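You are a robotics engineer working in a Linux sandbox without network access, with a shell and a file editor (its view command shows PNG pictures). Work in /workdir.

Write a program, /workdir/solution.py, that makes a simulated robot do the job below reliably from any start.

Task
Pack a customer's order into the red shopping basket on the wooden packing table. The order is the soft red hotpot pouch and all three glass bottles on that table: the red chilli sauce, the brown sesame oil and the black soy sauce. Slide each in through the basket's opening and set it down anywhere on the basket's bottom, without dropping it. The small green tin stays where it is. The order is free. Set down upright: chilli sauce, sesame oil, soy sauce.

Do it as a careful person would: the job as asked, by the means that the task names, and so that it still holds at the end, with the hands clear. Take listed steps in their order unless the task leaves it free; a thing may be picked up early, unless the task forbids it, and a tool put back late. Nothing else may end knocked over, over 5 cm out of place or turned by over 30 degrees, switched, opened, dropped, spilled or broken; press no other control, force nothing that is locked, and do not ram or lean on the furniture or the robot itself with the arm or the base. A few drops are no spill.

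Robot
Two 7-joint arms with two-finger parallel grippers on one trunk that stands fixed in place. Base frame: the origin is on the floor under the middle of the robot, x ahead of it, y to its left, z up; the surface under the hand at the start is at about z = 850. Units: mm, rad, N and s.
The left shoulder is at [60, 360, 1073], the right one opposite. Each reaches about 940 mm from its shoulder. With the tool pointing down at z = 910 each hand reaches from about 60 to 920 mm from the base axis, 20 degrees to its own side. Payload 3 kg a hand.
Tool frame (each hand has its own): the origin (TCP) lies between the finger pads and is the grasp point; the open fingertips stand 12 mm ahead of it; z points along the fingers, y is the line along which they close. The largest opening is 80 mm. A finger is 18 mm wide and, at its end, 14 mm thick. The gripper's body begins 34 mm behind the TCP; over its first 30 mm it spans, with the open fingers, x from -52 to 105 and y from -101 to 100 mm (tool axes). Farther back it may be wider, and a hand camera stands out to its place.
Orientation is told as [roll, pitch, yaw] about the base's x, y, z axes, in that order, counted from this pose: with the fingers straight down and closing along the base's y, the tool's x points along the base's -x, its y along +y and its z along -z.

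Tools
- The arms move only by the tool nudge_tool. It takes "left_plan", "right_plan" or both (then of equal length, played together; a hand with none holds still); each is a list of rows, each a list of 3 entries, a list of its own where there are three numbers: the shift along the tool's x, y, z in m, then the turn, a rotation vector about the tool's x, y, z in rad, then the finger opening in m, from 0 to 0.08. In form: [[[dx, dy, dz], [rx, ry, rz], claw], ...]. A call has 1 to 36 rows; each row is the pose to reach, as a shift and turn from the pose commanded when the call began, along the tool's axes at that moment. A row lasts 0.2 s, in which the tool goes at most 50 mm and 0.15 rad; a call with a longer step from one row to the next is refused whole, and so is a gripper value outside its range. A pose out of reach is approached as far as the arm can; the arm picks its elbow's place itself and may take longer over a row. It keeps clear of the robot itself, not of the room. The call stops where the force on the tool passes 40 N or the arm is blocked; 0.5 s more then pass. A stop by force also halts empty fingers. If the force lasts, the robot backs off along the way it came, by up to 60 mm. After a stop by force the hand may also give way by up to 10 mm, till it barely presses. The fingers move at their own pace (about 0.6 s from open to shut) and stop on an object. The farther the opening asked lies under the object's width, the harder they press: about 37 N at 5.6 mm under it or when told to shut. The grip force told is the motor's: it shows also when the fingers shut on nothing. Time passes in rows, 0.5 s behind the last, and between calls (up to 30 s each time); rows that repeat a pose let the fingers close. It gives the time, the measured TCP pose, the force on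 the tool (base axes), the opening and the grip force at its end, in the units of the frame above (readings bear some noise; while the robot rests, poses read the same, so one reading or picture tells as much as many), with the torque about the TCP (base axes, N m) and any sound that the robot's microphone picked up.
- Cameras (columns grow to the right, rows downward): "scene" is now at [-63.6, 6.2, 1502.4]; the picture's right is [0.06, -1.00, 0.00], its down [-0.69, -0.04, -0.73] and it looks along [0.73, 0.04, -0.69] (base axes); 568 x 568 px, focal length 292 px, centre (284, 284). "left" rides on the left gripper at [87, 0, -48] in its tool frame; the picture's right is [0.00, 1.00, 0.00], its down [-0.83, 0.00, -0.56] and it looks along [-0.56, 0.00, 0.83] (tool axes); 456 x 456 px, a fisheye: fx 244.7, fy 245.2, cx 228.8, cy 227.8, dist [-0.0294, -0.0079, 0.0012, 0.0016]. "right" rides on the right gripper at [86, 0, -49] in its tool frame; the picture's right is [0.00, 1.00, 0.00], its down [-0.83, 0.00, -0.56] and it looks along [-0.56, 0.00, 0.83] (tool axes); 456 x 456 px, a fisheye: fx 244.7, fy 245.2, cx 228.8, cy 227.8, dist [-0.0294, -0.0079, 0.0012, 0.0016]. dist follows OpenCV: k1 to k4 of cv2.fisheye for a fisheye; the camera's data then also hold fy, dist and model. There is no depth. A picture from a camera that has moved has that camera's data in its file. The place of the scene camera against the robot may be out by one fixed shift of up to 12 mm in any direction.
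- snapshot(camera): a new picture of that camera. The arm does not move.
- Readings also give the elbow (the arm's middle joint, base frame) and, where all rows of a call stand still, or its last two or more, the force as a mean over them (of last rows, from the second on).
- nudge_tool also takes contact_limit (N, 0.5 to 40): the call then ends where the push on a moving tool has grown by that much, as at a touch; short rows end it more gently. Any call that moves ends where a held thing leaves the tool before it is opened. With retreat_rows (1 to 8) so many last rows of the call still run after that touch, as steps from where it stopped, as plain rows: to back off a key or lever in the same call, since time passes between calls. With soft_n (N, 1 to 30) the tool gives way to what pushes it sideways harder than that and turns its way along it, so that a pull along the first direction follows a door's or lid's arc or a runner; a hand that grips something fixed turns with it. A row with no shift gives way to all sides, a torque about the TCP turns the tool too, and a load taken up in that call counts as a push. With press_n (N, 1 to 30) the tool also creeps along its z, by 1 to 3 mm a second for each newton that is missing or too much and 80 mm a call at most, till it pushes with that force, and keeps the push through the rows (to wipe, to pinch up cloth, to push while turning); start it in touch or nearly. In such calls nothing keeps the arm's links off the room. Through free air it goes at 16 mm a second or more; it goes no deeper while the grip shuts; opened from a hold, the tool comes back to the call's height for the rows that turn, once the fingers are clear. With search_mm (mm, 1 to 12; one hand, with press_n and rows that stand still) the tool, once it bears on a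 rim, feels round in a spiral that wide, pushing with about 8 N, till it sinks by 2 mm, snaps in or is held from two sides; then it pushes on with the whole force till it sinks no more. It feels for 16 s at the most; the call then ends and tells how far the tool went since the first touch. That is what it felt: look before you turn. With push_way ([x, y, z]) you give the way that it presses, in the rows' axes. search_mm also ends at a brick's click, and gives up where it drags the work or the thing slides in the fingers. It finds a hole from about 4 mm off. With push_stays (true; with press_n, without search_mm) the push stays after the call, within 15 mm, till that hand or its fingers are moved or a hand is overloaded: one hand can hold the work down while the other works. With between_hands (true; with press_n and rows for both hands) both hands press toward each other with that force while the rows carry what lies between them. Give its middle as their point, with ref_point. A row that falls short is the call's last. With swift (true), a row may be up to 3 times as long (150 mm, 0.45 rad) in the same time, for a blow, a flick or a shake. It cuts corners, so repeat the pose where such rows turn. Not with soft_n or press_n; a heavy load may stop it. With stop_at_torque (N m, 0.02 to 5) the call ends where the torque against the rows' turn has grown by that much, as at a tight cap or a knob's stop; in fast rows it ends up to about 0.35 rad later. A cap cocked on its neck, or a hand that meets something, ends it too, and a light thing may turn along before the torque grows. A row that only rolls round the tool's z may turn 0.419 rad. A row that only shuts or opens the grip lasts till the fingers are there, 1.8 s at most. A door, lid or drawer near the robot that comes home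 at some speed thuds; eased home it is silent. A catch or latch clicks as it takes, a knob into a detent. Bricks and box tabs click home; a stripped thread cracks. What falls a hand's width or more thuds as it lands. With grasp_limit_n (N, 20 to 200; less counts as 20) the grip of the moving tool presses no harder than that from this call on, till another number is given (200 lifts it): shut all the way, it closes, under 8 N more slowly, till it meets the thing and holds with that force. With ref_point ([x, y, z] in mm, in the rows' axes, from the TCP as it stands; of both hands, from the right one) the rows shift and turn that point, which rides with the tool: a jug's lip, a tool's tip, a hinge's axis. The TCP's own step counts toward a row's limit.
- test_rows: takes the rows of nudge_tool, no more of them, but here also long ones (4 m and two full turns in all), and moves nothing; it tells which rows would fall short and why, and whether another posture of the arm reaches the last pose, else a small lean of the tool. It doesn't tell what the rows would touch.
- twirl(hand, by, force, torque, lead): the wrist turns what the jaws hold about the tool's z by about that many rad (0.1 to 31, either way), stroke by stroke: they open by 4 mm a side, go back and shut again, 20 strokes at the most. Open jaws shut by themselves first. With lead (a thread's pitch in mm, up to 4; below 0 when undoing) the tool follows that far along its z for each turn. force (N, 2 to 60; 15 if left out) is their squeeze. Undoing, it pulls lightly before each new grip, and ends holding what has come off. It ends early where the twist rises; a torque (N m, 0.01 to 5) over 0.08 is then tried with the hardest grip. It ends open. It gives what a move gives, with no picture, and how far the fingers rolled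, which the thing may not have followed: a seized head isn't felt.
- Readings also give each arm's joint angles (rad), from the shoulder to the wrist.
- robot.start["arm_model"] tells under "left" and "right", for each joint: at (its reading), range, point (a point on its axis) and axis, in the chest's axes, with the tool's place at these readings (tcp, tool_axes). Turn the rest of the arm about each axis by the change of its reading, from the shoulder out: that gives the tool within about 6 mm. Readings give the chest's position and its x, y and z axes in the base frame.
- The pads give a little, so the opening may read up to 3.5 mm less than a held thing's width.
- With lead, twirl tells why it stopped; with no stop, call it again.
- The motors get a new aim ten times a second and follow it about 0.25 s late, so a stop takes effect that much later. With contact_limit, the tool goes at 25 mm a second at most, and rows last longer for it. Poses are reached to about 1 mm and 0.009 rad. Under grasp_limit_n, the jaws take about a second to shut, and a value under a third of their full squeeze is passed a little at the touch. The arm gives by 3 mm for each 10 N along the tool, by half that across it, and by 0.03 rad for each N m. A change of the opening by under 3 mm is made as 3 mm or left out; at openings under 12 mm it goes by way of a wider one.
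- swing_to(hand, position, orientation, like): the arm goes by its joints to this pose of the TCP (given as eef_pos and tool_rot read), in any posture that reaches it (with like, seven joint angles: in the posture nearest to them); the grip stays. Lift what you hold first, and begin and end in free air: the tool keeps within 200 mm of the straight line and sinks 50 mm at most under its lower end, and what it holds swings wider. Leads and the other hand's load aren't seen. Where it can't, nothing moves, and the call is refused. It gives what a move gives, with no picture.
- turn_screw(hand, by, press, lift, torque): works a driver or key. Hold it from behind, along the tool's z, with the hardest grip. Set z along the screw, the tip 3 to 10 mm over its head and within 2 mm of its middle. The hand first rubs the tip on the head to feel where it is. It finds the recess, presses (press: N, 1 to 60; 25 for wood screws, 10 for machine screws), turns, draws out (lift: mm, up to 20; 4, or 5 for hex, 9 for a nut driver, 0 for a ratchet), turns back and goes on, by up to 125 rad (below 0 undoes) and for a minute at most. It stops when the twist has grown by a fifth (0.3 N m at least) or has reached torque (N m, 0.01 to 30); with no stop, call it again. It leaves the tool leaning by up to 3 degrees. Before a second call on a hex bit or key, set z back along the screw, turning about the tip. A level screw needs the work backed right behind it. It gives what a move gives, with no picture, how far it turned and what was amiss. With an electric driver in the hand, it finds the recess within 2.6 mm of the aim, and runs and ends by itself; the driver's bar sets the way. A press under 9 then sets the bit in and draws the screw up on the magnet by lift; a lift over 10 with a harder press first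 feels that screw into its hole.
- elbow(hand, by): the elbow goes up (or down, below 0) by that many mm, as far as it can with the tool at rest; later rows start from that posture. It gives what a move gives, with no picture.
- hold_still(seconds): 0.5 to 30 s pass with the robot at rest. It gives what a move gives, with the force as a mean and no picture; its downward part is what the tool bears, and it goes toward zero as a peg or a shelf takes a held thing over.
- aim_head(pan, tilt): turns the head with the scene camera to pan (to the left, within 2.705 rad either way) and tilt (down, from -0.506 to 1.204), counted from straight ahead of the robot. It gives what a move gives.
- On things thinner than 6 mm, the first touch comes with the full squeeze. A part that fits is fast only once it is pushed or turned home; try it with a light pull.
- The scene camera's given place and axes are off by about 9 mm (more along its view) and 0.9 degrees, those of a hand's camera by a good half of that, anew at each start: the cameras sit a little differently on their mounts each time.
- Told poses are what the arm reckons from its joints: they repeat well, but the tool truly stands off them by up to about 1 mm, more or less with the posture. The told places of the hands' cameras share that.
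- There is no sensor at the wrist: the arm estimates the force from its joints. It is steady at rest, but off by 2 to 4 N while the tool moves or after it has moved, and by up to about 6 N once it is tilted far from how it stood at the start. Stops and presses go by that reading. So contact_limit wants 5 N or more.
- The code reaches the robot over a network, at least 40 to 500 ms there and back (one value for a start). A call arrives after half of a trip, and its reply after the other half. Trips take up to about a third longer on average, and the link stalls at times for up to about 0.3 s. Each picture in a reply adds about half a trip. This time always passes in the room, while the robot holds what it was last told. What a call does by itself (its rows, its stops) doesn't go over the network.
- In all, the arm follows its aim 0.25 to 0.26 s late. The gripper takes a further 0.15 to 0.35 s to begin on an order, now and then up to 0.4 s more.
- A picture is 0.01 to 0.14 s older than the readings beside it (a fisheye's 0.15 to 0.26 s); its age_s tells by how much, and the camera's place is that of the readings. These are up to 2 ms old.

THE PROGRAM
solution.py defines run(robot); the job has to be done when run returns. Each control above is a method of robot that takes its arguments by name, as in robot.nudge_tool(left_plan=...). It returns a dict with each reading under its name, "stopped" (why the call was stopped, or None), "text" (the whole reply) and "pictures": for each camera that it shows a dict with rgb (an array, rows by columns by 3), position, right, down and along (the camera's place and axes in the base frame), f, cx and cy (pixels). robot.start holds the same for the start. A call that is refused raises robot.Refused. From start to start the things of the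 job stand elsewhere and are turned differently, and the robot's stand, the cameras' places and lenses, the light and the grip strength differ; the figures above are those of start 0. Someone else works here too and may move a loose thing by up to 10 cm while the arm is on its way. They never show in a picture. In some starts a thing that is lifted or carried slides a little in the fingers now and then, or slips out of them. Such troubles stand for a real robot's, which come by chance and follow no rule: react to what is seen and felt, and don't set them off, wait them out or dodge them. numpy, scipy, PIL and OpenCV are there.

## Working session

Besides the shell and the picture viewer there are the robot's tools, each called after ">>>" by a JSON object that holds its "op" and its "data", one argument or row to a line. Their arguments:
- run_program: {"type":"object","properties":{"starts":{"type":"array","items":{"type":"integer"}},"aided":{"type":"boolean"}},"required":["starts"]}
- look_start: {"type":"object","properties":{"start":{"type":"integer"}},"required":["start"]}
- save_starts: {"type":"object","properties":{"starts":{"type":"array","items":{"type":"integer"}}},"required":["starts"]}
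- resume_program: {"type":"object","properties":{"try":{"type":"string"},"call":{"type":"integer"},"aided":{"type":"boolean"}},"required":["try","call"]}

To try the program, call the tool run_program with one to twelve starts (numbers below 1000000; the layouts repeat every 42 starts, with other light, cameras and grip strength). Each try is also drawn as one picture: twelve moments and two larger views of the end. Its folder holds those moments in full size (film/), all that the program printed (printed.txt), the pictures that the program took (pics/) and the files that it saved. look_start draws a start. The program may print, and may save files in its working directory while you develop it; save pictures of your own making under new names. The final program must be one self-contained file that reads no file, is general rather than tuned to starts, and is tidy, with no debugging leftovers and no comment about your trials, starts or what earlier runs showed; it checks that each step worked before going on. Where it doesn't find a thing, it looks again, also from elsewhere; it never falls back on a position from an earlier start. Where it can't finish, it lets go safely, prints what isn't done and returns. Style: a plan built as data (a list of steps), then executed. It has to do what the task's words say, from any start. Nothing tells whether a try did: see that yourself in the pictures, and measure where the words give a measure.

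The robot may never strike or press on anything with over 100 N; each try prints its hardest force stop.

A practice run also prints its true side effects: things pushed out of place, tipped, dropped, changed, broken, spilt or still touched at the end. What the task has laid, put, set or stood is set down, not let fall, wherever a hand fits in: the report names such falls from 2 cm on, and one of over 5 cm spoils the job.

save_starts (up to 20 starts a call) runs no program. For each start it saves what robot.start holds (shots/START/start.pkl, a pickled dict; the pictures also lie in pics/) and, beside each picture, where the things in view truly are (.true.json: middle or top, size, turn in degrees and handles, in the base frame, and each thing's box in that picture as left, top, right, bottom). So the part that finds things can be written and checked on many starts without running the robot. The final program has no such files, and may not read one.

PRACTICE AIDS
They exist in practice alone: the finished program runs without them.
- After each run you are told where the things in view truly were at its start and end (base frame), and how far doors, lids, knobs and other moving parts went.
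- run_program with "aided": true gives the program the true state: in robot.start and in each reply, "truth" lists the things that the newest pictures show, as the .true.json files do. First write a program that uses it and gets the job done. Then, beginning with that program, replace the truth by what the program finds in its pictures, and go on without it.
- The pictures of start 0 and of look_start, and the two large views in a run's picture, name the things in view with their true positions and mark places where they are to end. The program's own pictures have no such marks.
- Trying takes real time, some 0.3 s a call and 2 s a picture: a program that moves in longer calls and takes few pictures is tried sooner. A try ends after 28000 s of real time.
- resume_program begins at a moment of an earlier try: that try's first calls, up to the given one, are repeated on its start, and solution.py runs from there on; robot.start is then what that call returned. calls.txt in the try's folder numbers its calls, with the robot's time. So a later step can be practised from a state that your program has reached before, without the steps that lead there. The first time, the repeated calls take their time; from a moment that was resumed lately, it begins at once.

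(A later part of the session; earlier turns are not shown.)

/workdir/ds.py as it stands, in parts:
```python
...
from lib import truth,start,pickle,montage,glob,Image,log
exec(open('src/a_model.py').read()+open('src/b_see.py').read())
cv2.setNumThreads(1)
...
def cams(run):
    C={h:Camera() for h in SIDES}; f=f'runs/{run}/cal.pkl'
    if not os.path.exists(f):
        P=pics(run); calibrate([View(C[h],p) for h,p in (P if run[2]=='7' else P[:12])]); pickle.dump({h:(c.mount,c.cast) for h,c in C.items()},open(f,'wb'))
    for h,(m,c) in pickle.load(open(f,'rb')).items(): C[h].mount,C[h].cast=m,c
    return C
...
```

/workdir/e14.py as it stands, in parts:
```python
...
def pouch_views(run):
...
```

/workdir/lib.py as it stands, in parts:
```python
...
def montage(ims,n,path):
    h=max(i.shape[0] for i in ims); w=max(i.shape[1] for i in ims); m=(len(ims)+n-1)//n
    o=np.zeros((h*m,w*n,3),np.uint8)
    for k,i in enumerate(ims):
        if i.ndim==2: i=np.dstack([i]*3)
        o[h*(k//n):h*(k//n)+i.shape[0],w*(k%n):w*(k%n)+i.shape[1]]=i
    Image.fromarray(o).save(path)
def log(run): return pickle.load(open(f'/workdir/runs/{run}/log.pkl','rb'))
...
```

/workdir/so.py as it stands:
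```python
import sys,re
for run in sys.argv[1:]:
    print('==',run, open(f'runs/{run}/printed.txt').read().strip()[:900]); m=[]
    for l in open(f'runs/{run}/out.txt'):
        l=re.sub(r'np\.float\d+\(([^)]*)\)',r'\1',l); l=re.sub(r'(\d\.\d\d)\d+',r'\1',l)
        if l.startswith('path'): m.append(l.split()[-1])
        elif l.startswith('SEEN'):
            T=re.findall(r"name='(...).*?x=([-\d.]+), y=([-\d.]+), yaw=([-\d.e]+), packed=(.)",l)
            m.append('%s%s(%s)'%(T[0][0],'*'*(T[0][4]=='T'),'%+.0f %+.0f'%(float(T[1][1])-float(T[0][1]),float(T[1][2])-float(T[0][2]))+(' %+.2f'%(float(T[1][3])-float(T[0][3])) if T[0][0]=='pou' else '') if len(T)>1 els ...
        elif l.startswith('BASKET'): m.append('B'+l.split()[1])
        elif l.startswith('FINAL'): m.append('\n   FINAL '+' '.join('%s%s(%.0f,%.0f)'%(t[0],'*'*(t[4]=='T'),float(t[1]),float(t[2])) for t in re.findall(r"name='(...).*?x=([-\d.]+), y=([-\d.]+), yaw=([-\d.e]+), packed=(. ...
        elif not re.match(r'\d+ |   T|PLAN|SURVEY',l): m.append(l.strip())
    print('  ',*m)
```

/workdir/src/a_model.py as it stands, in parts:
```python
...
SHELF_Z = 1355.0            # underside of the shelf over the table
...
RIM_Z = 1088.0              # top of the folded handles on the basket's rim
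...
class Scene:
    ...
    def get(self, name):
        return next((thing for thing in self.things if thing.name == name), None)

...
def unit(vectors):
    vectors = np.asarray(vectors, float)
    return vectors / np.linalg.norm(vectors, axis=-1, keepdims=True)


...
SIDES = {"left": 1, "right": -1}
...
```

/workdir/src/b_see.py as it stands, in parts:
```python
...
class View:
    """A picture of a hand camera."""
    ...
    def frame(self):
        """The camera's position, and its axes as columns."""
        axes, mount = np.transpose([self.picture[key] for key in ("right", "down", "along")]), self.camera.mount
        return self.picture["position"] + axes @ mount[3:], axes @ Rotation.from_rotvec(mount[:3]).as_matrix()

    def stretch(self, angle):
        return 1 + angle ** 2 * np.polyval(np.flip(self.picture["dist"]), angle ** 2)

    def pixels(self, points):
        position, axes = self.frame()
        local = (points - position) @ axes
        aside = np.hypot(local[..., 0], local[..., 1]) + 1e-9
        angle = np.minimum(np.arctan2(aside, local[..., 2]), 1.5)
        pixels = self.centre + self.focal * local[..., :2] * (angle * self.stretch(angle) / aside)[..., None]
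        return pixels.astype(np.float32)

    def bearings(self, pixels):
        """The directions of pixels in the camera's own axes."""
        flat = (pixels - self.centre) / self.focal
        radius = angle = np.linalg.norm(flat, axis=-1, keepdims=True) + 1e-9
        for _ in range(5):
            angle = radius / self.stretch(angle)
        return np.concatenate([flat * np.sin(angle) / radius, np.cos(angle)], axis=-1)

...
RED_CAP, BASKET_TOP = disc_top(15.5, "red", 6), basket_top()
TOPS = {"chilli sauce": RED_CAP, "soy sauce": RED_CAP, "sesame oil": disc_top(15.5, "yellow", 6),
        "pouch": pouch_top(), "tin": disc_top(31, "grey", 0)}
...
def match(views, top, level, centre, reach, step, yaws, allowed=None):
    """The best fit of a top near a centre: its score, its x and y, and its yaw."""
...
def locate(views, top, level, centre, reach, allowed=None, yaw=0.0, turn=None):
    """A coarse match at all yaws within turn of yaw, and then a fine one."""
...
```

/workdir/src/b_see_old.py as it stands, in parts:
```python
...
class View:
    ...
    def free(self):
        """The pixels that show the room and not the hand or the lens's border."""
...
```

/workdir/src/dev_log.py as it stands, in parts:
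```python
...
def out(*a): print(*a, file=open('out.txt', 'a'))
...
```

```bash
cd /workdir; python3 so.py 014_start{25,4,7,12,13,18,19,20,22,23}; grep -n "BASKET" runs/014_start25/out.txt; sed 's/np.float64//g; s/\([0-9]\.[0-9][0-9]\)[0-9]*/\1/g' runs/014_start13/out.txt | grep -n "" | sed -n '55,130p' | cut -c1-260
```

```text
== 014_start25 Looking again: the basket is not seen where it was.
Looking again: the basket is not seen where it was.
   26.9 chi(+1 +0) 15.2 B0.34 26.6 26.9 chi(-1 +0) 15.1 B0.35 27.0 26.9 chi(+0 -2) 15.2 B0.34 chi*(+0 -2) 26.1 25.8 ses(+1 +1) 13.8 B0.24 ses*(-2 +0) 25.8 26.3 pou(-4 +2 +0.04) 25.7 pou(+14 -2 +0.03) 25.8 27.4 pou(-13 +2 +0.03) 14.4 B0.40 pou*(+9 -2 -0.10) 21.9 26.4 soy(+0 +0) 11.0 B0.34 soy*(+2 +3) 27.5 
   FINAL chi*(858,-130) pou*(766,-253) ses*(857,-50) soy*(746,-46) tin(685,452)
== 014_start4 
   26.5 chi(+0 +0) 20.7 B0.65 chi*(-2 +0) 27.4 27.3 ses(-2 -1) 25.2 ses(-2 -2) 27.6 27.7 ses(+1 -0) 20.0 B0.64 ses*(-2 +0) 27.4 21.2 pou(+1 -1 +0.02) 24.8 B0.57 pou*(-38 +27 -0.29) 25.5 15.6 soy(+0 -1) 25.7 soy(+0 +2) 27.0 27.8 soy(+0 +3) 21.1 B0.63 soy*(-4 +2) 27.4 
   FINAL chi*(760,-409) pou*(618,-188) ses*(741,-332) soy*(650,-432) tin(720,451)
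== 014_start7 
   28.0 chi(-1 -2) 19.7 B0.63 chi*(+0 -1) 27.2 23.4 pou(-1 +2 +0.00) 24.8 pou(+16 +9 +0.01) 22.6 27.4 pou(-17 -4 +0.10) 24.9 B0.60 pou*(-21 +10 +0.17) 25.9 27.7 ses(+0 -3) 26.6 ses(-0 -2) 28.4 28.0 ses(-2 -5) 23.9 B0.65 ses*(-2 -2) 25.6 26.5 soy(+0 +0) 19.7 B0.53 soy*(-3 -4) 27.5 
   FINAL chi*(751,-172) pou*(723,-384) ses*(660,-281) soy*(638,-203) tin(569,354)
== 014_start12 
   27.7 chi(+0 -1) 19.7 B0.61 chi*(-3 +0) 26.8 21.0 pou(-3 -0 -0.01) 21.7 B0.41 pou*(+12 -6 -0.08) 25.2 24.0 ses(+2 -2) 26.5 ses(-2 +0) 27.5 27.8 ses(-3 +0) 23.7 B0.57 ses*(-2 -2) 27.8 27.1 soy(-0 +0) 26.0 soy(-2 -2) 27.3 28.2 soy(-1 -3) 19.8 B0.54 soy*(-2 +1) 27.7 
   FINAL chi*(582,-325) pou*(799,-205) ses*(719,-348) soy*(664,-403) tin(532,400)
== 014_start13 Looking again: the fingers did not close on the pouch.
Looking again: there is no room to carry the pouch.
   27.8 chi(+2 -2) 21.1 B0.56 chi*(-2 -3) 28.3 15.6 pou(+6 +7 +0.01) 22.8 23.2 pou(+3 +4 -0.01) -12.1 23.3 27.5 ses(-0 -0) 24.2 B0.58 ses*(-3 +0) 27.3 12.6 pou(+4 -4 -0.02) 20.7 pou(-13 -13 -0.26) 26.7 26.2 pou(-4 +2 +0.05) 20.7 B0.56 pou*(+9 -10 +0.00) 27.4 26.9 soy(+0 -0) 20.5 B0.55 soy*(-3 -0) 27.3 
   FINAL chi*(571,-334) pou*(724,-172) ses*(717,-272) soy*(527,-234) tin(520,396)
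== 014_start18 
   27.5 soy(+0 -1) 21.2 B0.52 soy*(+0 -2) 26.7 27.9 chi(-0 -2) 19.7 B0.48 chi*(-3 +0) 27.6 27.3 pou(-4 +2 -0.01) 20.7 B0.57 pou*(+0 +0 +0.26) 26.0 27.0 ses(+0 -2) 23.7 B0.61 ses*(+0 -2) 25.5 
   FINAL chi*(689,-308) pou*(572,-415) ses*(533,-317) soy*(774,-422) tin(520,294)
== 014_start19 
   27.7 chi(+3 -2) 20.3 B0.56 chi*(-2 -2) 27.3 27.8 ses(-2 -3) 23.7 B0.63 ses*(-3 +0) 26.5 24.9 pou(+9 -3 +0.04) 21.7 B0.43 pou*(+9 -1 +0.11) 25.8 27.3 soy(-2 -6) 19.7 B0.56 soy*(-2 -2) 27.3 
   FINAL chi*(661,-228) pou*(616,-376) ses*(551,-149) soy*(551,-232) tin(537,452)
== 014_start20 
   25.0 ses(+0 +0) 23.7 B0.60 ses*(+0 +0) 26.5 26.3 soy(+2 +1) 20.1 B0.59 soy*(+2 -0) 26.3 27.8 chi(+0 -1) 16.0 B0.64 chi*(+0 -0) 26.6 27.5 pou(-0 +0 -0.01) 25.4 B0.55 pou*(-50 +37 -0.30) 27.5 
   FINAL chi*(795,50) pou*(630,0) ses*(821,-59) soy*(873,69) tin(571,578)
== 014_start22 
   27.4 ses(+0 -2) 24.1 B0.60 ses*(-2 +0) 27.2 27.7 chi(+2 +0) 20.3 B0.60 chi*(-4 -2) 27.7 27.1 pou(+6 +2 +0.04) 24.3 B0.47 pou*(-12 -14 -0.20) 26.7 26.4 soy(+0 +0) 20.0 B0.58 soy*(-2 +0) 26.5 
   FINAL chi*(559,-264) pou*(678,-100) ses*(694,-228) soy*(665,-301) tin(560,451)
== 014_start23 
   25.8 pou(-0 +2 +0.00) 20.7 B0.46 pou*(-8 +2 -0.02) 26.8 25.7 soy(+2 -2) 20.2 B0.60 soy*(-2 -3) 27.2 27.7 ses(+2 -1) 20.0 B0.61 ses*(-2 -0) 27.1 27.8 chi(+0 -3) 19.8 B0.57 chi*(-4 -2) 27.7 
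   FINAL chi*(520,-253) pou*(701,-330) ses*(568,-154) soy*(640,-188) tin(417,448)
47:BASKET 0.3492348 [-53.02   2.2 ] 0.005282010156397954
99:BASKET 0.3568937 [-69.82   0.2 ] 0.001378615199268074
151:BASKET 0.3454587 [-53.02   1.2 ] 0.01308880007065727
181:BASKET 0.24567473 [-51.01   0.2 ] 0.001378615199268074
257:BASKET 0.40709358 [2.  1.2] -0.013149321615010034
292:BASKET 0.34065995 [-92.22 -70.22] 0.005282010156397954
55:47 nudge r [569.4, -331.6, 1159.5] F [-1.0, -0.7, -0.9] gap 58.1 0.1 q [-0.05 -0.34  0.1   2.3   0.05  0.84 -3.18] 115.0 
56:48 nudge r [557.6, -361.7, 1266.8] F [-0.2, 1.3, -1.0] gap 58.1 0.1 q [-0.09 -0.45  0.06  2.17  0.06  0.99 -3.21] 116.6 
57:49 nudge r [541.8, -417.1, 1323.8] F [-0.7, -0.1, -1.6] gap 58.1 0.1 q [-0.15 -0.49  0.02  2.08  0.01  1.05 -3.14] 118.1 
58:50 nudge r [498.8, -498.9, 1372.9] F [-0.7, 1.4, -1.1] gap 58.1 0.1 q [-0.25 -0.55 -0.04  2.01 -0.03  1.15 -3.12] 119.7 
59:path margin 15.6
60:51 nudge l [483.5, 303.9, 1354.9] F [-0.8, -0.7, 3.0] gap 58.1 0.1 q [-0.43 -0.88  0.48  2.33 -0.05  0.82 -2.22] 123.0 
61:52 nudge l [585.7, 194.7, 1311.9] F [-1.5, 0.6, 0.5] gap 58.1 0.0 q [-1.17 -0.89  1.21  1.82 -0.06  1.19 -1.28] 126.2 
62:53 nudge l [666.9, 165.2, 1172.3] F [-0.3, -0.8, -0.1] gap 58.1 0.0 q [-1.49 -0.95  1.56  1.71  0.05  1.12 -1.09] 128.2 
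63:54 nudge l [768.6, 166.0, 1149.1] F [-0.4, 0.5, -0.4] gap 58.1 0.1 q [-1.89 -1.02  1.78  1.31  0.12  1.17 -1.1 ] 129.7 
64:55 snapshot {'camera': 'left'}
65:56 nudge l [694.9, 114.5, 1198.8] F [-0.6, 0.3, -1.5] gap 58.1 0.1 q [-1.64 -0.95  1.66  1.41  0.06  1.27 -1.07] 131.7 
66:57 snapshot {'camera': 'left'}
67:58 nudge l [769.2, 165.5, 1148.7] F [-1.9, 1.1, -0.1] gap 58.1 0.1 q [-1.89 -1.02  1.78  1.31  0.11  1.17 -1.1 ] 133.7 
68:SEEN Thing(name='pouch', x=(785.16), y=(193.66), yaw=(-1.55), packed=False) Thing(name='pouch', x=(790.66), y=(200.66), yaw=(-1.54), packed=False)
69:59 nudge l [787.1, 197.1, 1093.2] F [0.0, 0.2, 0.5] gap 58.1 0.0 q [-1.93 -1.07  1.82  1.39  0.14  1.04 -1.08] 137.4 
70:60 nudge l [786.9, 197.0, 1093.4] F [-0.4, 0.0, 0.1] gap 1.9 4.7 q [-1.93 -1.07  1.82  1.39  0.14  1.04 -1.08] 144.0 
71:61 nudge l [787.0, 197.0, 1093.3] F [0.1, 1.2, 1.0] gap 58.3 0.0 q [-1.93 -1.07  1.82  1.39  0.14  1.04 -1.08] 146.3 
72:62 nudge l [771.8, 169.4, 1149.0] F [-0.4, 0.4, -0.9] gap 58.3 0.0 q [-1.9  -1.02  1.78  1.31  0.11  1.16 -1.1 ] 148.3 
73:path margin 22.8
74:63 nudge l [663.7, 170.1, 1148.8] F [-0.9, -0.4, -1.0] gap 58.3 0.2 q [-1.46 -0.94  1.57  1.79  0.07  1.05 -1.07] 150.2 
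75:64 nudge l [627.8, 249.6, 1271.1] F [1.4, 0.5, -0.7] gap 58.3 0.0 q [-0.99 -0.61  1.07  2.07  0.04  0.73 -1.58] 152.1 
76:65 nudge l [540.6, 334.8, 1329.7] F [0.4, -0.3, -0.6] gap 58.3 0.1 q [-0.66 -0.69  0.61  2.16  0.04  0.94 -2.16] 154.5 
77:66 nudge l [499.5, 500.1, 1371.5] F [1.7, -1.4, 0.2] gap 58.3 0.0 q [-0.43 -0.55  0.08  2.01  0.07  1.15 -3.21] 157.7 
78:67 swing l [499.8, 500.3, 1372.4] F [1.0, -1.2, 0.9] gap 58.3 0.1 q [-0.25 -0.54 -0.04  2.01 -0.03  1.15 -3.13] 159.0 
79:68 snapshot {'camera': 'left'}
80:69 nudge l [610.0, 439.7, 1279.8] F [-1.5, -1.3, -0.6] gap 58.3 0.0 q [-0.27 -0.41  0.11  2.33 -0.14  0.32 -2.91] 161.4 
81:70 snapshot {'camera': 'left'}
82:71 nudge l [460.1, 239.4, 1372.2] F [1.0, -1.1, 0.8] gap 58.3 0.1 q [-0.1  -0.68  0.31  2.06  0.01  1.25 -2.77] 164.5 
83:72 snapshot {'camera': 'left'}
84:73 nudge l [609.6, 130.1, 1270.2] F [-1.4, -1.5, 0.5] gap 58.3 0.1 q [-0.   -0.3   0.38  2.24 -0.04  0.29 -2.96] 167.7 
85:74 snapshot {'camera': 'left'}
86:75 nudge l [560.1, -39.2, 1372.3] F [-0.8, -2.2, 1.2] gap 58.3 0.0 q [ 0.12 -0.02  0.57  1.52 -0.09  1.07 -2.95] 170.2 
87:76 snapshot {'camera': 'left'}
88:77 nudge l [500.3, 500.5, 1371.8] F [-1.4, -1.8, 2.5] gap 58.3 0.1 q [-0.24 -0.54 -0.05  2.01 -0.03  1.15 -3.13] 175.2 
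89:78 snapshot {'camera': 'right'}
90:79 nudge r [609.3, -439.2, 1280.2] F [-1.8, -0.1, 0.4] gap 58.1 0.1 q [-0.27 -0.41  0.11  2.33 -0.17  0.32 -2.89] 177.6 
91:80 snapshot {'camera': 'right'}
92:81 nudge r [459.6, -238.0, 1371.5] F [-0.1, -1.1, -0.5] gap 58.1 0.1 q [-0.1  -0.68  0.31  2.06  0.01  1.24 -2.76] 180.5 
93:82 snapshot {'camera': 'right'}
94:83 nudge r [610.5, -129.6, 1269.3] F [-2.0, -1.2, -0.3] gap 58.1 0.0 q [-0.01 -0.3   0.38  2.23 -0.06  0.29 -2.94] 183.7 
95:84 snapshot {'camera': 'right'}
96:85 nudge r [561.2, 41.3, 1371.0] F [0.6, -1.4, -2.0] gap 58.1 0.1 q [ 0.13 -0.01  0.56  1.52 -0.11  1.07 -2.94] 186.3 
97:86 snapshot {'camera': 'right'}
98:87 nudge r [499.5, -498.9, 1372.9] F [-1.1, 1.5, -0.3] gap 58.1 0.1 q [-0.25 -0.54 -0.04  2.01 -0.03  1.15 -3.13] 191.3 
99:SURVEY Scene(back=(982.0), basket=Basket(x=(660.99), y=(-237.26), yaw=(0.41)), things=(Thing(name='chilli sauce', x=(571.37), y=(-335.13), yaw=0.0, packed=True), Thing(name='pouch', x=(801.04), y=(195.64), yaw=(1.61), packed=False), Thing(name='sesame oil',
100:PLAN [('l', 'pou', array([ 764., -192.])), ('r', 'ses', array([ 602., -202.])), ('l', 'soy', array([ 529., -234.]))]
101:path margin 23.2
102:88 nudge l [507.2, 328.7, 1330.3] F [0.7, -0.2, 1.0] gap 58.3 0.1 q [-0.37 -0.74  0.36  2.29  0.08  0.88 -2.24] 207.2 
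103:89 nudge l [572.9, 232.1, 1251.0] F [-1.2, 0.0, 1.5] gap 58.3 0.2 q [-0.64 -0.7   0.83  2.4   0.15  0.43 -1.53] 210.1 
104:90 nudge l [646.8, 175.4, 1149.7] F [-2.5, -0.7, 0.4] gap 58.3 0.0 q [-1.24 -0.85  1.45  2.11  0.11  0.62 -0.98] 211.9 
105:91 nudge l [776.8, 176.2, 1149.5] F [-1.3, 0.5, 0.3] gap 58.3 0.1 q [-1.77 -0.88  1.77  1.64  0.15  0.69 -1.02] 213.7 
106:92 snapshot {'camera': 'left'}
107:93 nudge l [704.5, 122.4, 1199.6] F [-0.6, 0.8, 0.8] gap 58.3 0.1 q [-1.48 -0.83  1.6   1.73  0.09  0.81 -0.97] 215.7 
108:94 snapshot {'camera': 'left'}
109:95 nudge l [776.5, 175.6, 1150.4] F [-1.0, 0.3, 2.1] gap 58.3 0.0 q [-1.77 -0.87  1.78  1.64  0.13  0.69 -1.01] 217.7 
110:SEEN Thing(name='pouch', x=(801.04), y=(195.64), yaw=(1.61), packed=False) Thing(name='pouch', x=(804.04), y=(199.64), yaw=(1.60), packed=False)
111:96 nudge l [802.4, 197.4, 1096.5] F [-1.2, -2.9, 7.3] gap 57.6 0.0 q [-1.89 -0.93  1.87  1.63  0.16  0.59 -1.  ] 221.3 
112:97 nudge l [802.2, 197.8, 1093.4] F [-1.2, -2.6, 2.9] gap 1.4 41.5 q [-1.89 -0.93  1.88  1.63  0.16  0.58 -1.  ] 223.7 
113:98 nudge l [802.1, 197.4, 1121.7] F [-1.4, 0.4, -4.8] gap 1.4 41.6 q [-1.88 -0.9   1.85  1.6   0.15  0.63 -1.02] 225.5 
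114:path margin -12.1
115:99 nudge l [802.9, 198.0, 1095.8] F [0.7, 1.3, 0.9] gap 1.0 41.8 q [-1.89 -0.93  1.87  1.63  0.16  0.58 -0.99] 229.2 stopped in row 12 (left hand): the force on the tool changed by as much as was asked; the commanded pose now lies on the row's line, as far
116:100 nudge l [803.1, 198.0, 1095.5] F [-0.8, 0.8, 0.8] gap 57.8 0.0 q [-1.89 -0.94  1.87  1.63  0.16  0.58 -1.  ] 232.0 
117:101 nudge l [778.3, 177.9, 1149.3] F [0.0, -1.2, -0.7] gap 57.8 0.0 q [-1.78 -0.87  1.78  1.64  0.12  0.67 -1.  ] 233.9 
118:path margin 23.3
119:102 nudge l [681.1, 155.7, 1149.9] F [0.4, -0.2, 0.6] gap 57.8 0.0 q [-1.37 -0.83  1.56  1.97  0.07  0.64 -0.94] 235.7 
120:103 nudge l [640.9, 182.0, 1247.4] F [0.1, -1.9, 1.2] gap 57.8 0.1 q [-0.98 -0.6   1.18  2.13  0.04  0.5  -1.31] 238.0 
121:104 nudge l [556.6, 325.1, 1320.7] F [0.7, -1.7, 2.0] gap 57.8 0.1 q [-0.46 -0.57  0.44  2.16  0.13  0.89 -2.24] 241.1 
122:105 nudge l [501.3, 500.6, 1371.5] F [-1.5, -2.2, -0.9] gap 57.8 0.1 q [-0.36 -0.53  0.04  2.    0.04  1.15 -3.17] 244.2 
123:106 snapshot {'camera': 'left'}
124:107 nudge l [611.4, 441.4, 1279.0] F [-1.9, -2.3, 1.8] gap 57.8 0.0 q [-0.38 -0.41  0.22  2.33 -0.02  0.33 -3.  ] 247.3 
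125:108 snapshot {'camera': 'left'}
126:109 nudge l [461.1, 240.9, 1372.4] F [0.1, -0.4, 0.3] gap 57.8 0.1 q [-0.22 -0.7   0.37  2.05  0.1   1.25 -2.84] 250.3 
127:110 snapshot {'camera': 'left'}
128:111 nudge l [610.6, 130.4, 1270.2] F [-1.9, -1.5, 0.9] gap 57.8 0.1 q [-0.13 -0.32  0.5   2.24  0.09  0.29 -3.05] 253.5 
129:112 snapshot {'camera': 'left'}
130:113 nudge l [560.9, -39.1, 1373.1] F [-1.0, -2.5, -0.7] gap 57.8 0.0 q [ 0.02 -0.02  0.67  1.51 -0.08  1.08 -2.96] 256.1 
```

```bash
cd /workdir && python3 - <<'E'
from ds import *
st,l=log('014_start13'); print(l[59][2]['text'][:900]); print(l[96][2]['text'][:500])
ims=[]
def ev(run):
    st,l=log(run); return l
l=ev('014_start25')
for i,(n,k,r) in enumerate(l):
    if n=='snapshot' and i>25 and l[i-1][2].get(k['camera']+'_finger_gap',80)<40 and len(ims)<6 and i not in ():
        ims.append(r['pictures'][k['camera']]['rgb']); print(i+1,l[i-1][2][k['camera']+'_eef_pos'])
montage([ims[0],ims[3],ims[4]],3,'v/a.png')
E
cat e14.py
```

```text
clock: 144.0
left_eef_pos: [786.9, 197.0, 1093.4]
left_tool_rot: [0.735, 0.621, -1.07]
left_force: [-0.4, 0.0, 0.1]
left_mean force: [-0.31, 0.04, 0.28]
left_wrist_torque: [0.06, -0.16, 0.39]
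left_finger_gap: 1.9
left_grasp_force: 4.7
left_joint angles: [-1.934, -1.068, 1.824, 1.389, 0.138, 1.038, -1.082]
left_elbow: [235.9, 119.9, 1207.1]
right_eef_pos: [499.1, -498.6, 1372.6]
right_tool_rot: [0.0, 0.525, 2.838]
right_force: [-0.8, 0.5, 0.4]
right_mean force: [-0.88, 0.42, 0.52]
right_wrist_torque: [-0.01, 0.03, -0.07]
right_finger_gap: 58.1
right_grasp_force: 0.1
right_joint angles: [-0.244, -0.545, -0.042, 2.012, -0.033, 1.15, -3.119]
right_elbow: [-31.0, -341.0, 1386.0]
left joints allow a turn about the tool's z of: [2.967, -3.491]
chest position: [0.1, 0.0, 1073.2]
chest axes: [[1.0, 0.0, 0.0], [0.0, 1.0, 0.0], [0.0, 0.0, 1.0]]
head pan, tilt: [0.003, 0.681]
clock: 223.7
left_eef_pos: [802.2, 197.8, 1093.4]
left_tool_rot: [0.861, 0.332, -1.16]
left_force: [-1.2, -2.6, 2.9]
left_mean force: [-1.16, -2.63, 3.5]
left_wrist_torque: [-0.03, -0.19, 0.07]
left_finger_gap: 1.4
left_grasp_force: 41.5
left_joint angles: [-1.887, -0.93, 1.876, 1.634, 0.162, 0.585, -1.0]
left_elbow: [218.0, 128.9, 1241.8]
right_eef_pos: [499.5, -498.7, 1372.9]
right_tool_rot: [0.0, 0.522, 2.842]
right_force: [-1.0, 1.3, -0.9]
right_mean force: [-1.0, 1.35, -0.87]
right_wrist_to
41 [711.2, -230.5, 1359.1]
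86 [705.6, -235.0, 1391.5]
131 [711.0, -230.1, 1359.3]
155 [699.1, -27.2, 1360.8]
184 [583.3, 164.7, 1370.7]
219 [720.5, -225.1, 1383.7]
from ds import *
import re
def pouch_views(run):
    st,l=log(run); C=cams(run); res=[]; cur=[]
    for ln in open(f'runs/{run}/out.txt'):
        m=re.match(r'(\d+) snapshot',ln)
        if m: k=int(m.group(1)); h=l[k-1][1]['camera']; cur.append(View(C[h],l[k-1][2]['pictures'][h]))
        elif re.match(r'SEEN|BASKET|path',ln):
            if ln.startswith('SEEN') and 'pouch' in ln:
                ln=re.sub(r'np\.float\d+\(([^)]*)\)',r'\1',ln)
                T=[Thing('pouch',float(x),float(y),float(a),p=='T') for x,y,a,p in re.findall(r"x=([-\d.]+), y=([-\d.]+), yaw=([-\d.e]+), packed=(.)",ln)]
                res.append((cur,T))
            cur=[]
    return res
if __name__=='__main__':
    ims=[]
    for run in sys.argv[1:]:
        for V,T in pouch_views(run):
            if not T[0].packed: continue
            t=T[-1]; print(run,len(V),locate(V,TOPS['pouch'],1124,T[0].xy,45,yaw=T[0].yaw,turn=.45))
            for v in V:
                im=np.clip(v.rgb*1.4,0,255).astype(np.uint8); o=TOPS['pouch'].outline[:301:15]*np.exp(1j*t.yaw)
                for p in v.pixels(np.c_[t.x+o.real,t.y+o.imag,0*o.real+1121]): cv2.circle(im,(int(p[0]),int(p[1])),1,(0,255,255),-1)
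                ims.append(im[20:380,70:-70])
    montage(ims,6,'v/a.png')
```

View /workdir/v/a.png

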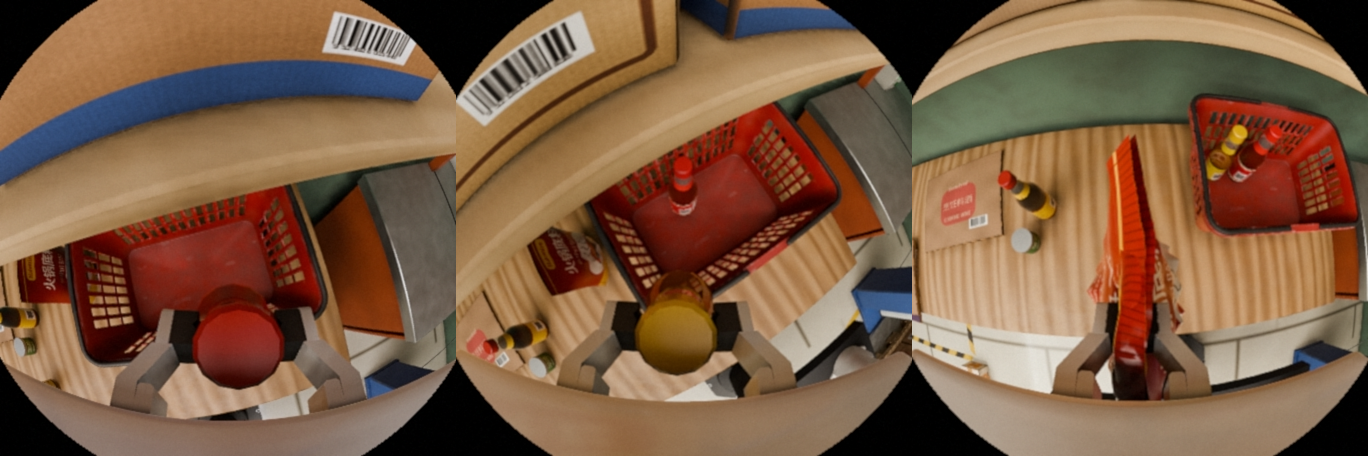

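```bash
cd /workdir && python3 - <<'E'
p='src/b_see.py'; s=open(p).read()
s=s.replace('''    def stretch(self, angle):''','''    def hide_shelf(self, shelf):
        """Leave out what the shelf, with its front edge at that x, hides."""
        position, axes = self.frame()
        rays = self.bearings(np.dstack(np.indices(self.free.shape)[::-1])) @ axes.T
        if position[0] < shelf:
            self.free &= rays[..., 2] * (shelf - position[0]) < rays[..., 0] * (SHELF_Z - 12 - position[2])
        return self

    def stretch(self, angle):''')
open(p,'w').write(s)
E
cat > e18.py <<'E'
from ds import *
import re
def held_views(run):
    st,l=log(run); C=cams(run); res=[]
    for ln in open(f'runs/{run}/out.txt'):
        ln=re.sub(r'np\.float\d+\(([^)]*)\)',r'\1',ln)
        m=re.match(r'(\d+) snapshot',ln)
        if m: k=int(m.group(1)); h=l[k-1][1]['camera']; v=View(C[h],l[k-1][2]['pictures'][h])
        elif ln.startswith('SURVEY'): sc=eval(ln[7:])
        elif ln.startswith('BASKET'): res.append((k,v,sc))
    return res
if __name__=='__main__':
  rng=np.random.default_rng(0)
  for run in sorted(glob.glob('runs/014_*'))[int(sys.argv[1])::2]:
    for k,v,sc in held_views(run[5:]):
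        B=sc.basket; o=rng.uniform(0,100)*unit(rng.normal(size=2)); dy=rng.uniform(-.2,.2); row=[]
        for mask in (0,1):
            if mask: v.hide_shelf(sc.shelf)
            s,xy,yaw=locate([v],BASKET_TOP,RIM_Z,np.array([B.x,B.y])+o,120,yaw=B.yaw+dy,turn=.4)
            row+=[s,np.hypot(*xy-(B.x,B.y))+150*abs(yaw-B.yaw)]
        print(run[9:],k,'%.2f %.0f  %.2f %.0f'%tuple(row))
E
(python3 e18.py 0 > p0.txt & python3 e18.py 1 > p1.txt; wait); cat p0.txt p1.txt | sort -k5 -n | paste - - - 
```

```text
start25 131 0.34 54  0.23 177	start25 41 0.35 54  0.23 69	start25 86 0.36 70  0.26 186
start12 69 0.41 2  0.34 6	start25 219 0.40 5  0.40 5	start25 247 0.34 117  0.41 70
start19 92 0.44 3  0.44 3	start22 91 0.47 2  0.46 1	start18 62 0.49 4  0.49 4
start23 47 0.47 5  0.51 4	start20 114 0.56 3  0.53 3	start25 155 0.24 45  0.53 8
start7 177 0.53 3  0.53 3	start18 40 0.54 8  0.54 8	start12 164 0.55 1  0.55 1
start13 226 0.55 4  0.55 4	start13 40 0.56 4  0.56 4	start13 198 0.57 4  0.57 4
start18 91 0.57 5  0.57 5	start19 122 0.57 5  0.57 5	start19 40 0.57 4  0.57 4
start23 121 0.57 4  0.57 4	start4 114 0.57 4  0.57 4	start12 120 0.58 2  0.58 2
start13 136 0.59 5  0.59 5	start22 121 0.58 3  0.59 2	start20 40 0.60 4  0.60 4
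start20 63 0.59 3  0.60 3	start22 40 0.60 2  0.60 2	start22 62 0.60 3  0.60 3
start18 120 0.61 4  0.61 4	start23 75 0.61 2  0.61 2	start23 98 0.61 1  0.61 1
start12 40 0.62 2  0.62 2	start7 104 0.61 3  0.62 3	start19 62 0.63 3  0.63 3
start4 165 0.64 1  0.64 1	start4 85 0.64 0  0.64 0	start7 40 0.64 1  0.64 1
start20 85 0.65 0  0.65 0	start4 41 0.65 2  0.65 2	start7 153 0.65 4  0.65 4
```

```bash
cd /workdir && python3 e14.py 014_start4 014_start20 014_start13 014_start7
```

```text
014_start4 3 (np.float32(0.48059392), array([ 618.71, -189.16]), np.float64(-0.8454097762230186))
014_start20 3 (np.float32(0.441921), array([631.53,   0.71]), np.float64(-0.8341120119636178))
014_start13 3 (np.float32(0.788784), array([ 724.51, -171.69]), np.float64(0.4184473233561618))
014_start7 3 (np.float32(0.6946479), array([ 723.62, -383.3 ]), np.float64(-0.382213163037211))
```

View /workdir/v/a.png

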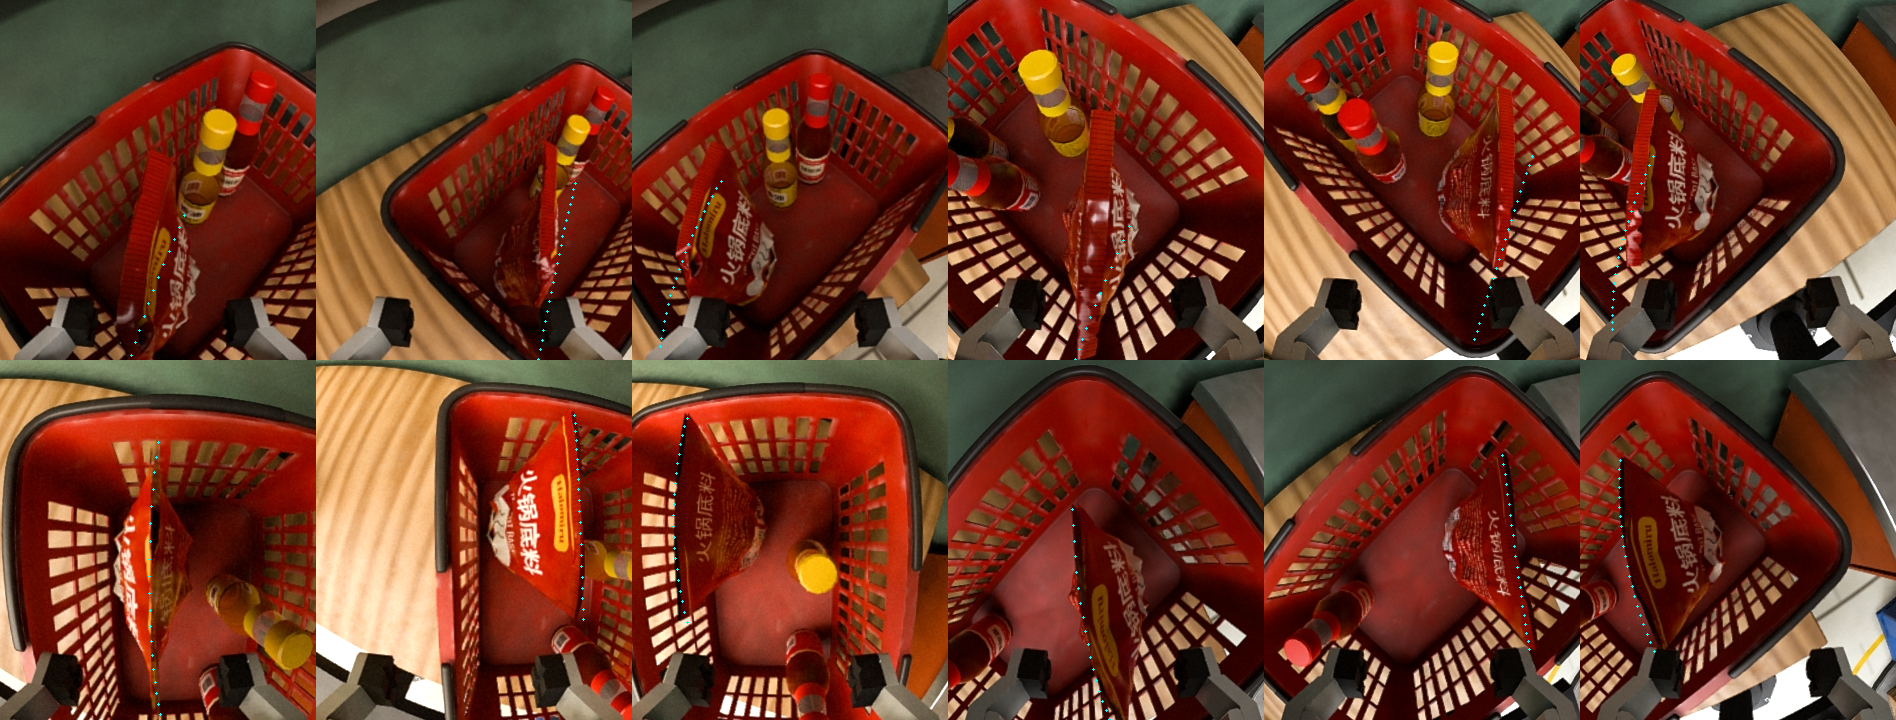

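```bash
cd /workdir && ls runs/014_start4 | head; cat > e19.py <<'E'
from e14 import *
TR={25:(768,-251),4:(658,-212),7:(728,-384),12:(797,-200),13:(723,-158),18:(565,-418),19:(611,-377),20:(685,-29),22:(684,-96),23:(710,-331)}
for s in list(TR)[int(sys.argv[1])::2]:
    run='014_start%d'%s
    for V,T in pouch_views(run):
        if not T[0].packed: continue
        t=T[0]; o='%d aim-true %s'%(s,(t.xy-TR[s]).round())
        for sig in (1e9,50,35):
            pr=lambda p: np.exp(-((p[...,:2]-t.xy)**2).sum(-1)/2/sig**2)
            sc,xy,yaw=locate(V,TOPS['pouch'],1124,t.xy,45,pr,yaw=t.yaw,turn=.45)
            o+=' | %.2f %s %+.2f'%(sc,(xy-TR[s]).round(),yaw-t.yaw)
        print(o)
E
(python3 e19.py 0 > p0.txt & python3 e19.py 1 > p1.txt; wait); cat p0.txt p1.txt
```

```text
cal.pkl
calls.txt
film
film.png
log.pkl
out.txt
pics
printed.txt
solution.py
25 aim-true [-12.   1.] | 0.70 [-3. -2.] -0.11 | 0.69 [-3. -2.] -0.11 | 0.68 [-3. -0.] -0.11
7 aim-true [17. -9.] | 0.69 [-4.  1.] +0.17 | 0.62 [ 2. -2.] +0.16 | 0.58 [ 6. -4.] +0.15
13 aim-true [-7. -4.] | 0.79 [  2. -14.] +0.01 | 0.76 [  2. -14.] +0.01 | 0.74 [  2. -14.] +0.01
19 aim-true [-6. -1.] | 0.65 [ 3. -2.] +0.12 | 0.64 [ 3. -2.] +0.12 | 0.63 [-0. -1.] +0.12
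22 aim-true [ 5. 11.] | 0.65 [-7. -3.] -0.20 | 0.61 [-2. -2.] -0.21 | 0.60 [ 3. -1.] -0.22
4 aim-true [-1. -4.] | 0.48 [-39.  23.] -0.29 | 0.33 [-12.   4.] -0.35 | 0.33 [-5. -3.] -0.39
12 aim-true [-11.   2.] | 0.65 [ 2. -5.] -0.09 | 0.62 [ 2. -5.] -0.09 | 0.61 [-2. -1.] -0.08
18 aim-true [10.  3.] | 0.70 [10.  3.] +0.26 | 0.70 [10.  3.] +0.26 | 0.70 [10.  3.] +0.26
20 aim-true [-4. -7.] | 0.44 [-53.  30.] -0.29 | 0.25 [-37.  10.] -0.34 | 0.25 [ 8. -9.] -0.28
23 aim-true [-4. -0.] | 0.68 [-11.   1.] -0.02 | 0.67 [-4. -3.] -0.01 | 0.67 [-4. -3.] -0.01
```

```bash
cd /workdir && python3 - <<'E'
from ds import *
st,l=log('014_start13'); C=cams('014_start13'); ims=[]
for k in (55,57,92,94):
    h=l[k-1][1]['camera']; v=View(C[h],l[k-1][2]['pictures'][h]); im=v.rgb.copy()
    for p in v.pixels(np.array([[787.,197+y,1120] for y in range(-75,76,15)])): cv2.circle(im,(int(p[0]),int(p[1])),1,(0,255,255),-1)
    ims.append(im)
montage(ims,4,'v/a.png')
for k in (58,59,60,61,96,97): print(k,l[k-1][2]['clock'],l[k-1][2]['left_finger_gap'],l[k-1][2]['left_grasp_force'],l[k-1][2]['left_wrist_torque'],l[k-1][2]['text'].split('\n')[-1][:150])
import collections
for f in sorted(glob.glob('runs/01[0-4]_start*/log.pkl')):
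    st,l=pickle.load(open(f,'rb')); o=[]
    for i,(n,k,r) in enumerate(l):
        for h in SIDES:
            if h+'_plan' in k and k[h+'_plan'][0][2]==0 and r[h+'_finger_gap']<10:
                j=max(j for j in range(i) if h+'_finger_gap' in l[j][2])
                if l[j][2][h+'_finger_gap']>40: o.append('%.1f/%.0f'%(r[h+'_finger_gap'],r[h+'_grasp_force']))
    print(f[5:-8],*o,end=' | ')
E
```

```text
58 133.7 58.1 0.1 [-0.2, -0.26, -0.05] head pan, tilt: [0.003, 0.681]
59 137.4 58.1 0.0 [0.05, -0.12, 0.4] head pan, tilt: [0.003, 0.681]
60 144.0 1.9 4.7 [0.06, -0.16, 0.39] head pan, tilt: [0.003, 0.681]
61 146.3 58.3 0.0 [0.03, -0.16, 0.19] head pan, tilt: [0.003, 0.681]
96 221.3 57.6 0.0 [-0.11, -0.15, 0.16] head pan, tilt: [0.003, 0.681]
97 223.7 1.4 41.5 [-0.03, -0.19, 0.07] head pan, tilt: [0.003, 0.681]
010_start10 1.8/20 | 010_start11 1.6/35 | 010_start14 1.3/41 | 010_start15 1.7/41 | 010_start16 1.8/27 | 010_start17 1.7/34 | 010_start5 1.8/38 | 010_start6 1.5/34 | 010_start8 1.7/28 | 010_start9 1.5/35 | 011_start2 1.9/22 1.9/22 1.9/20 1.5/44 1.7/44 1.7/43 1.7/24 1.7/22 1.9/25 1.3/44 1.5/44 1.7/44 | 011_start21 1.9/19 1.7/19 1.9/18 1.4/37 1.4/37 1.7/37 1.9/19 2.2/20 2.4/21 1.4/37 1.7/37 1.7/37 | 012_start0 1.6/37 1.3/37 | 012_start1 2.0/23 | 012_start2 1.7/43 | 012_start3 1.4/26 | 013_start21 1.7/37 | 014_start12 1.9/20 | 014_start13 1.9/5 1.4/42 1.4/42 1.7/42 | 014_start18 1.6/21 | 014_start19 1.4/27 | 014_start20 1.9/22 | 014_start22 1.7/24 | 014_start23 1.8/37 | 014_start25 1.7/25 1.7/25 | 014_start4 1.6/38 | 014_start7 1.6/33 1.6/36 | 
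```

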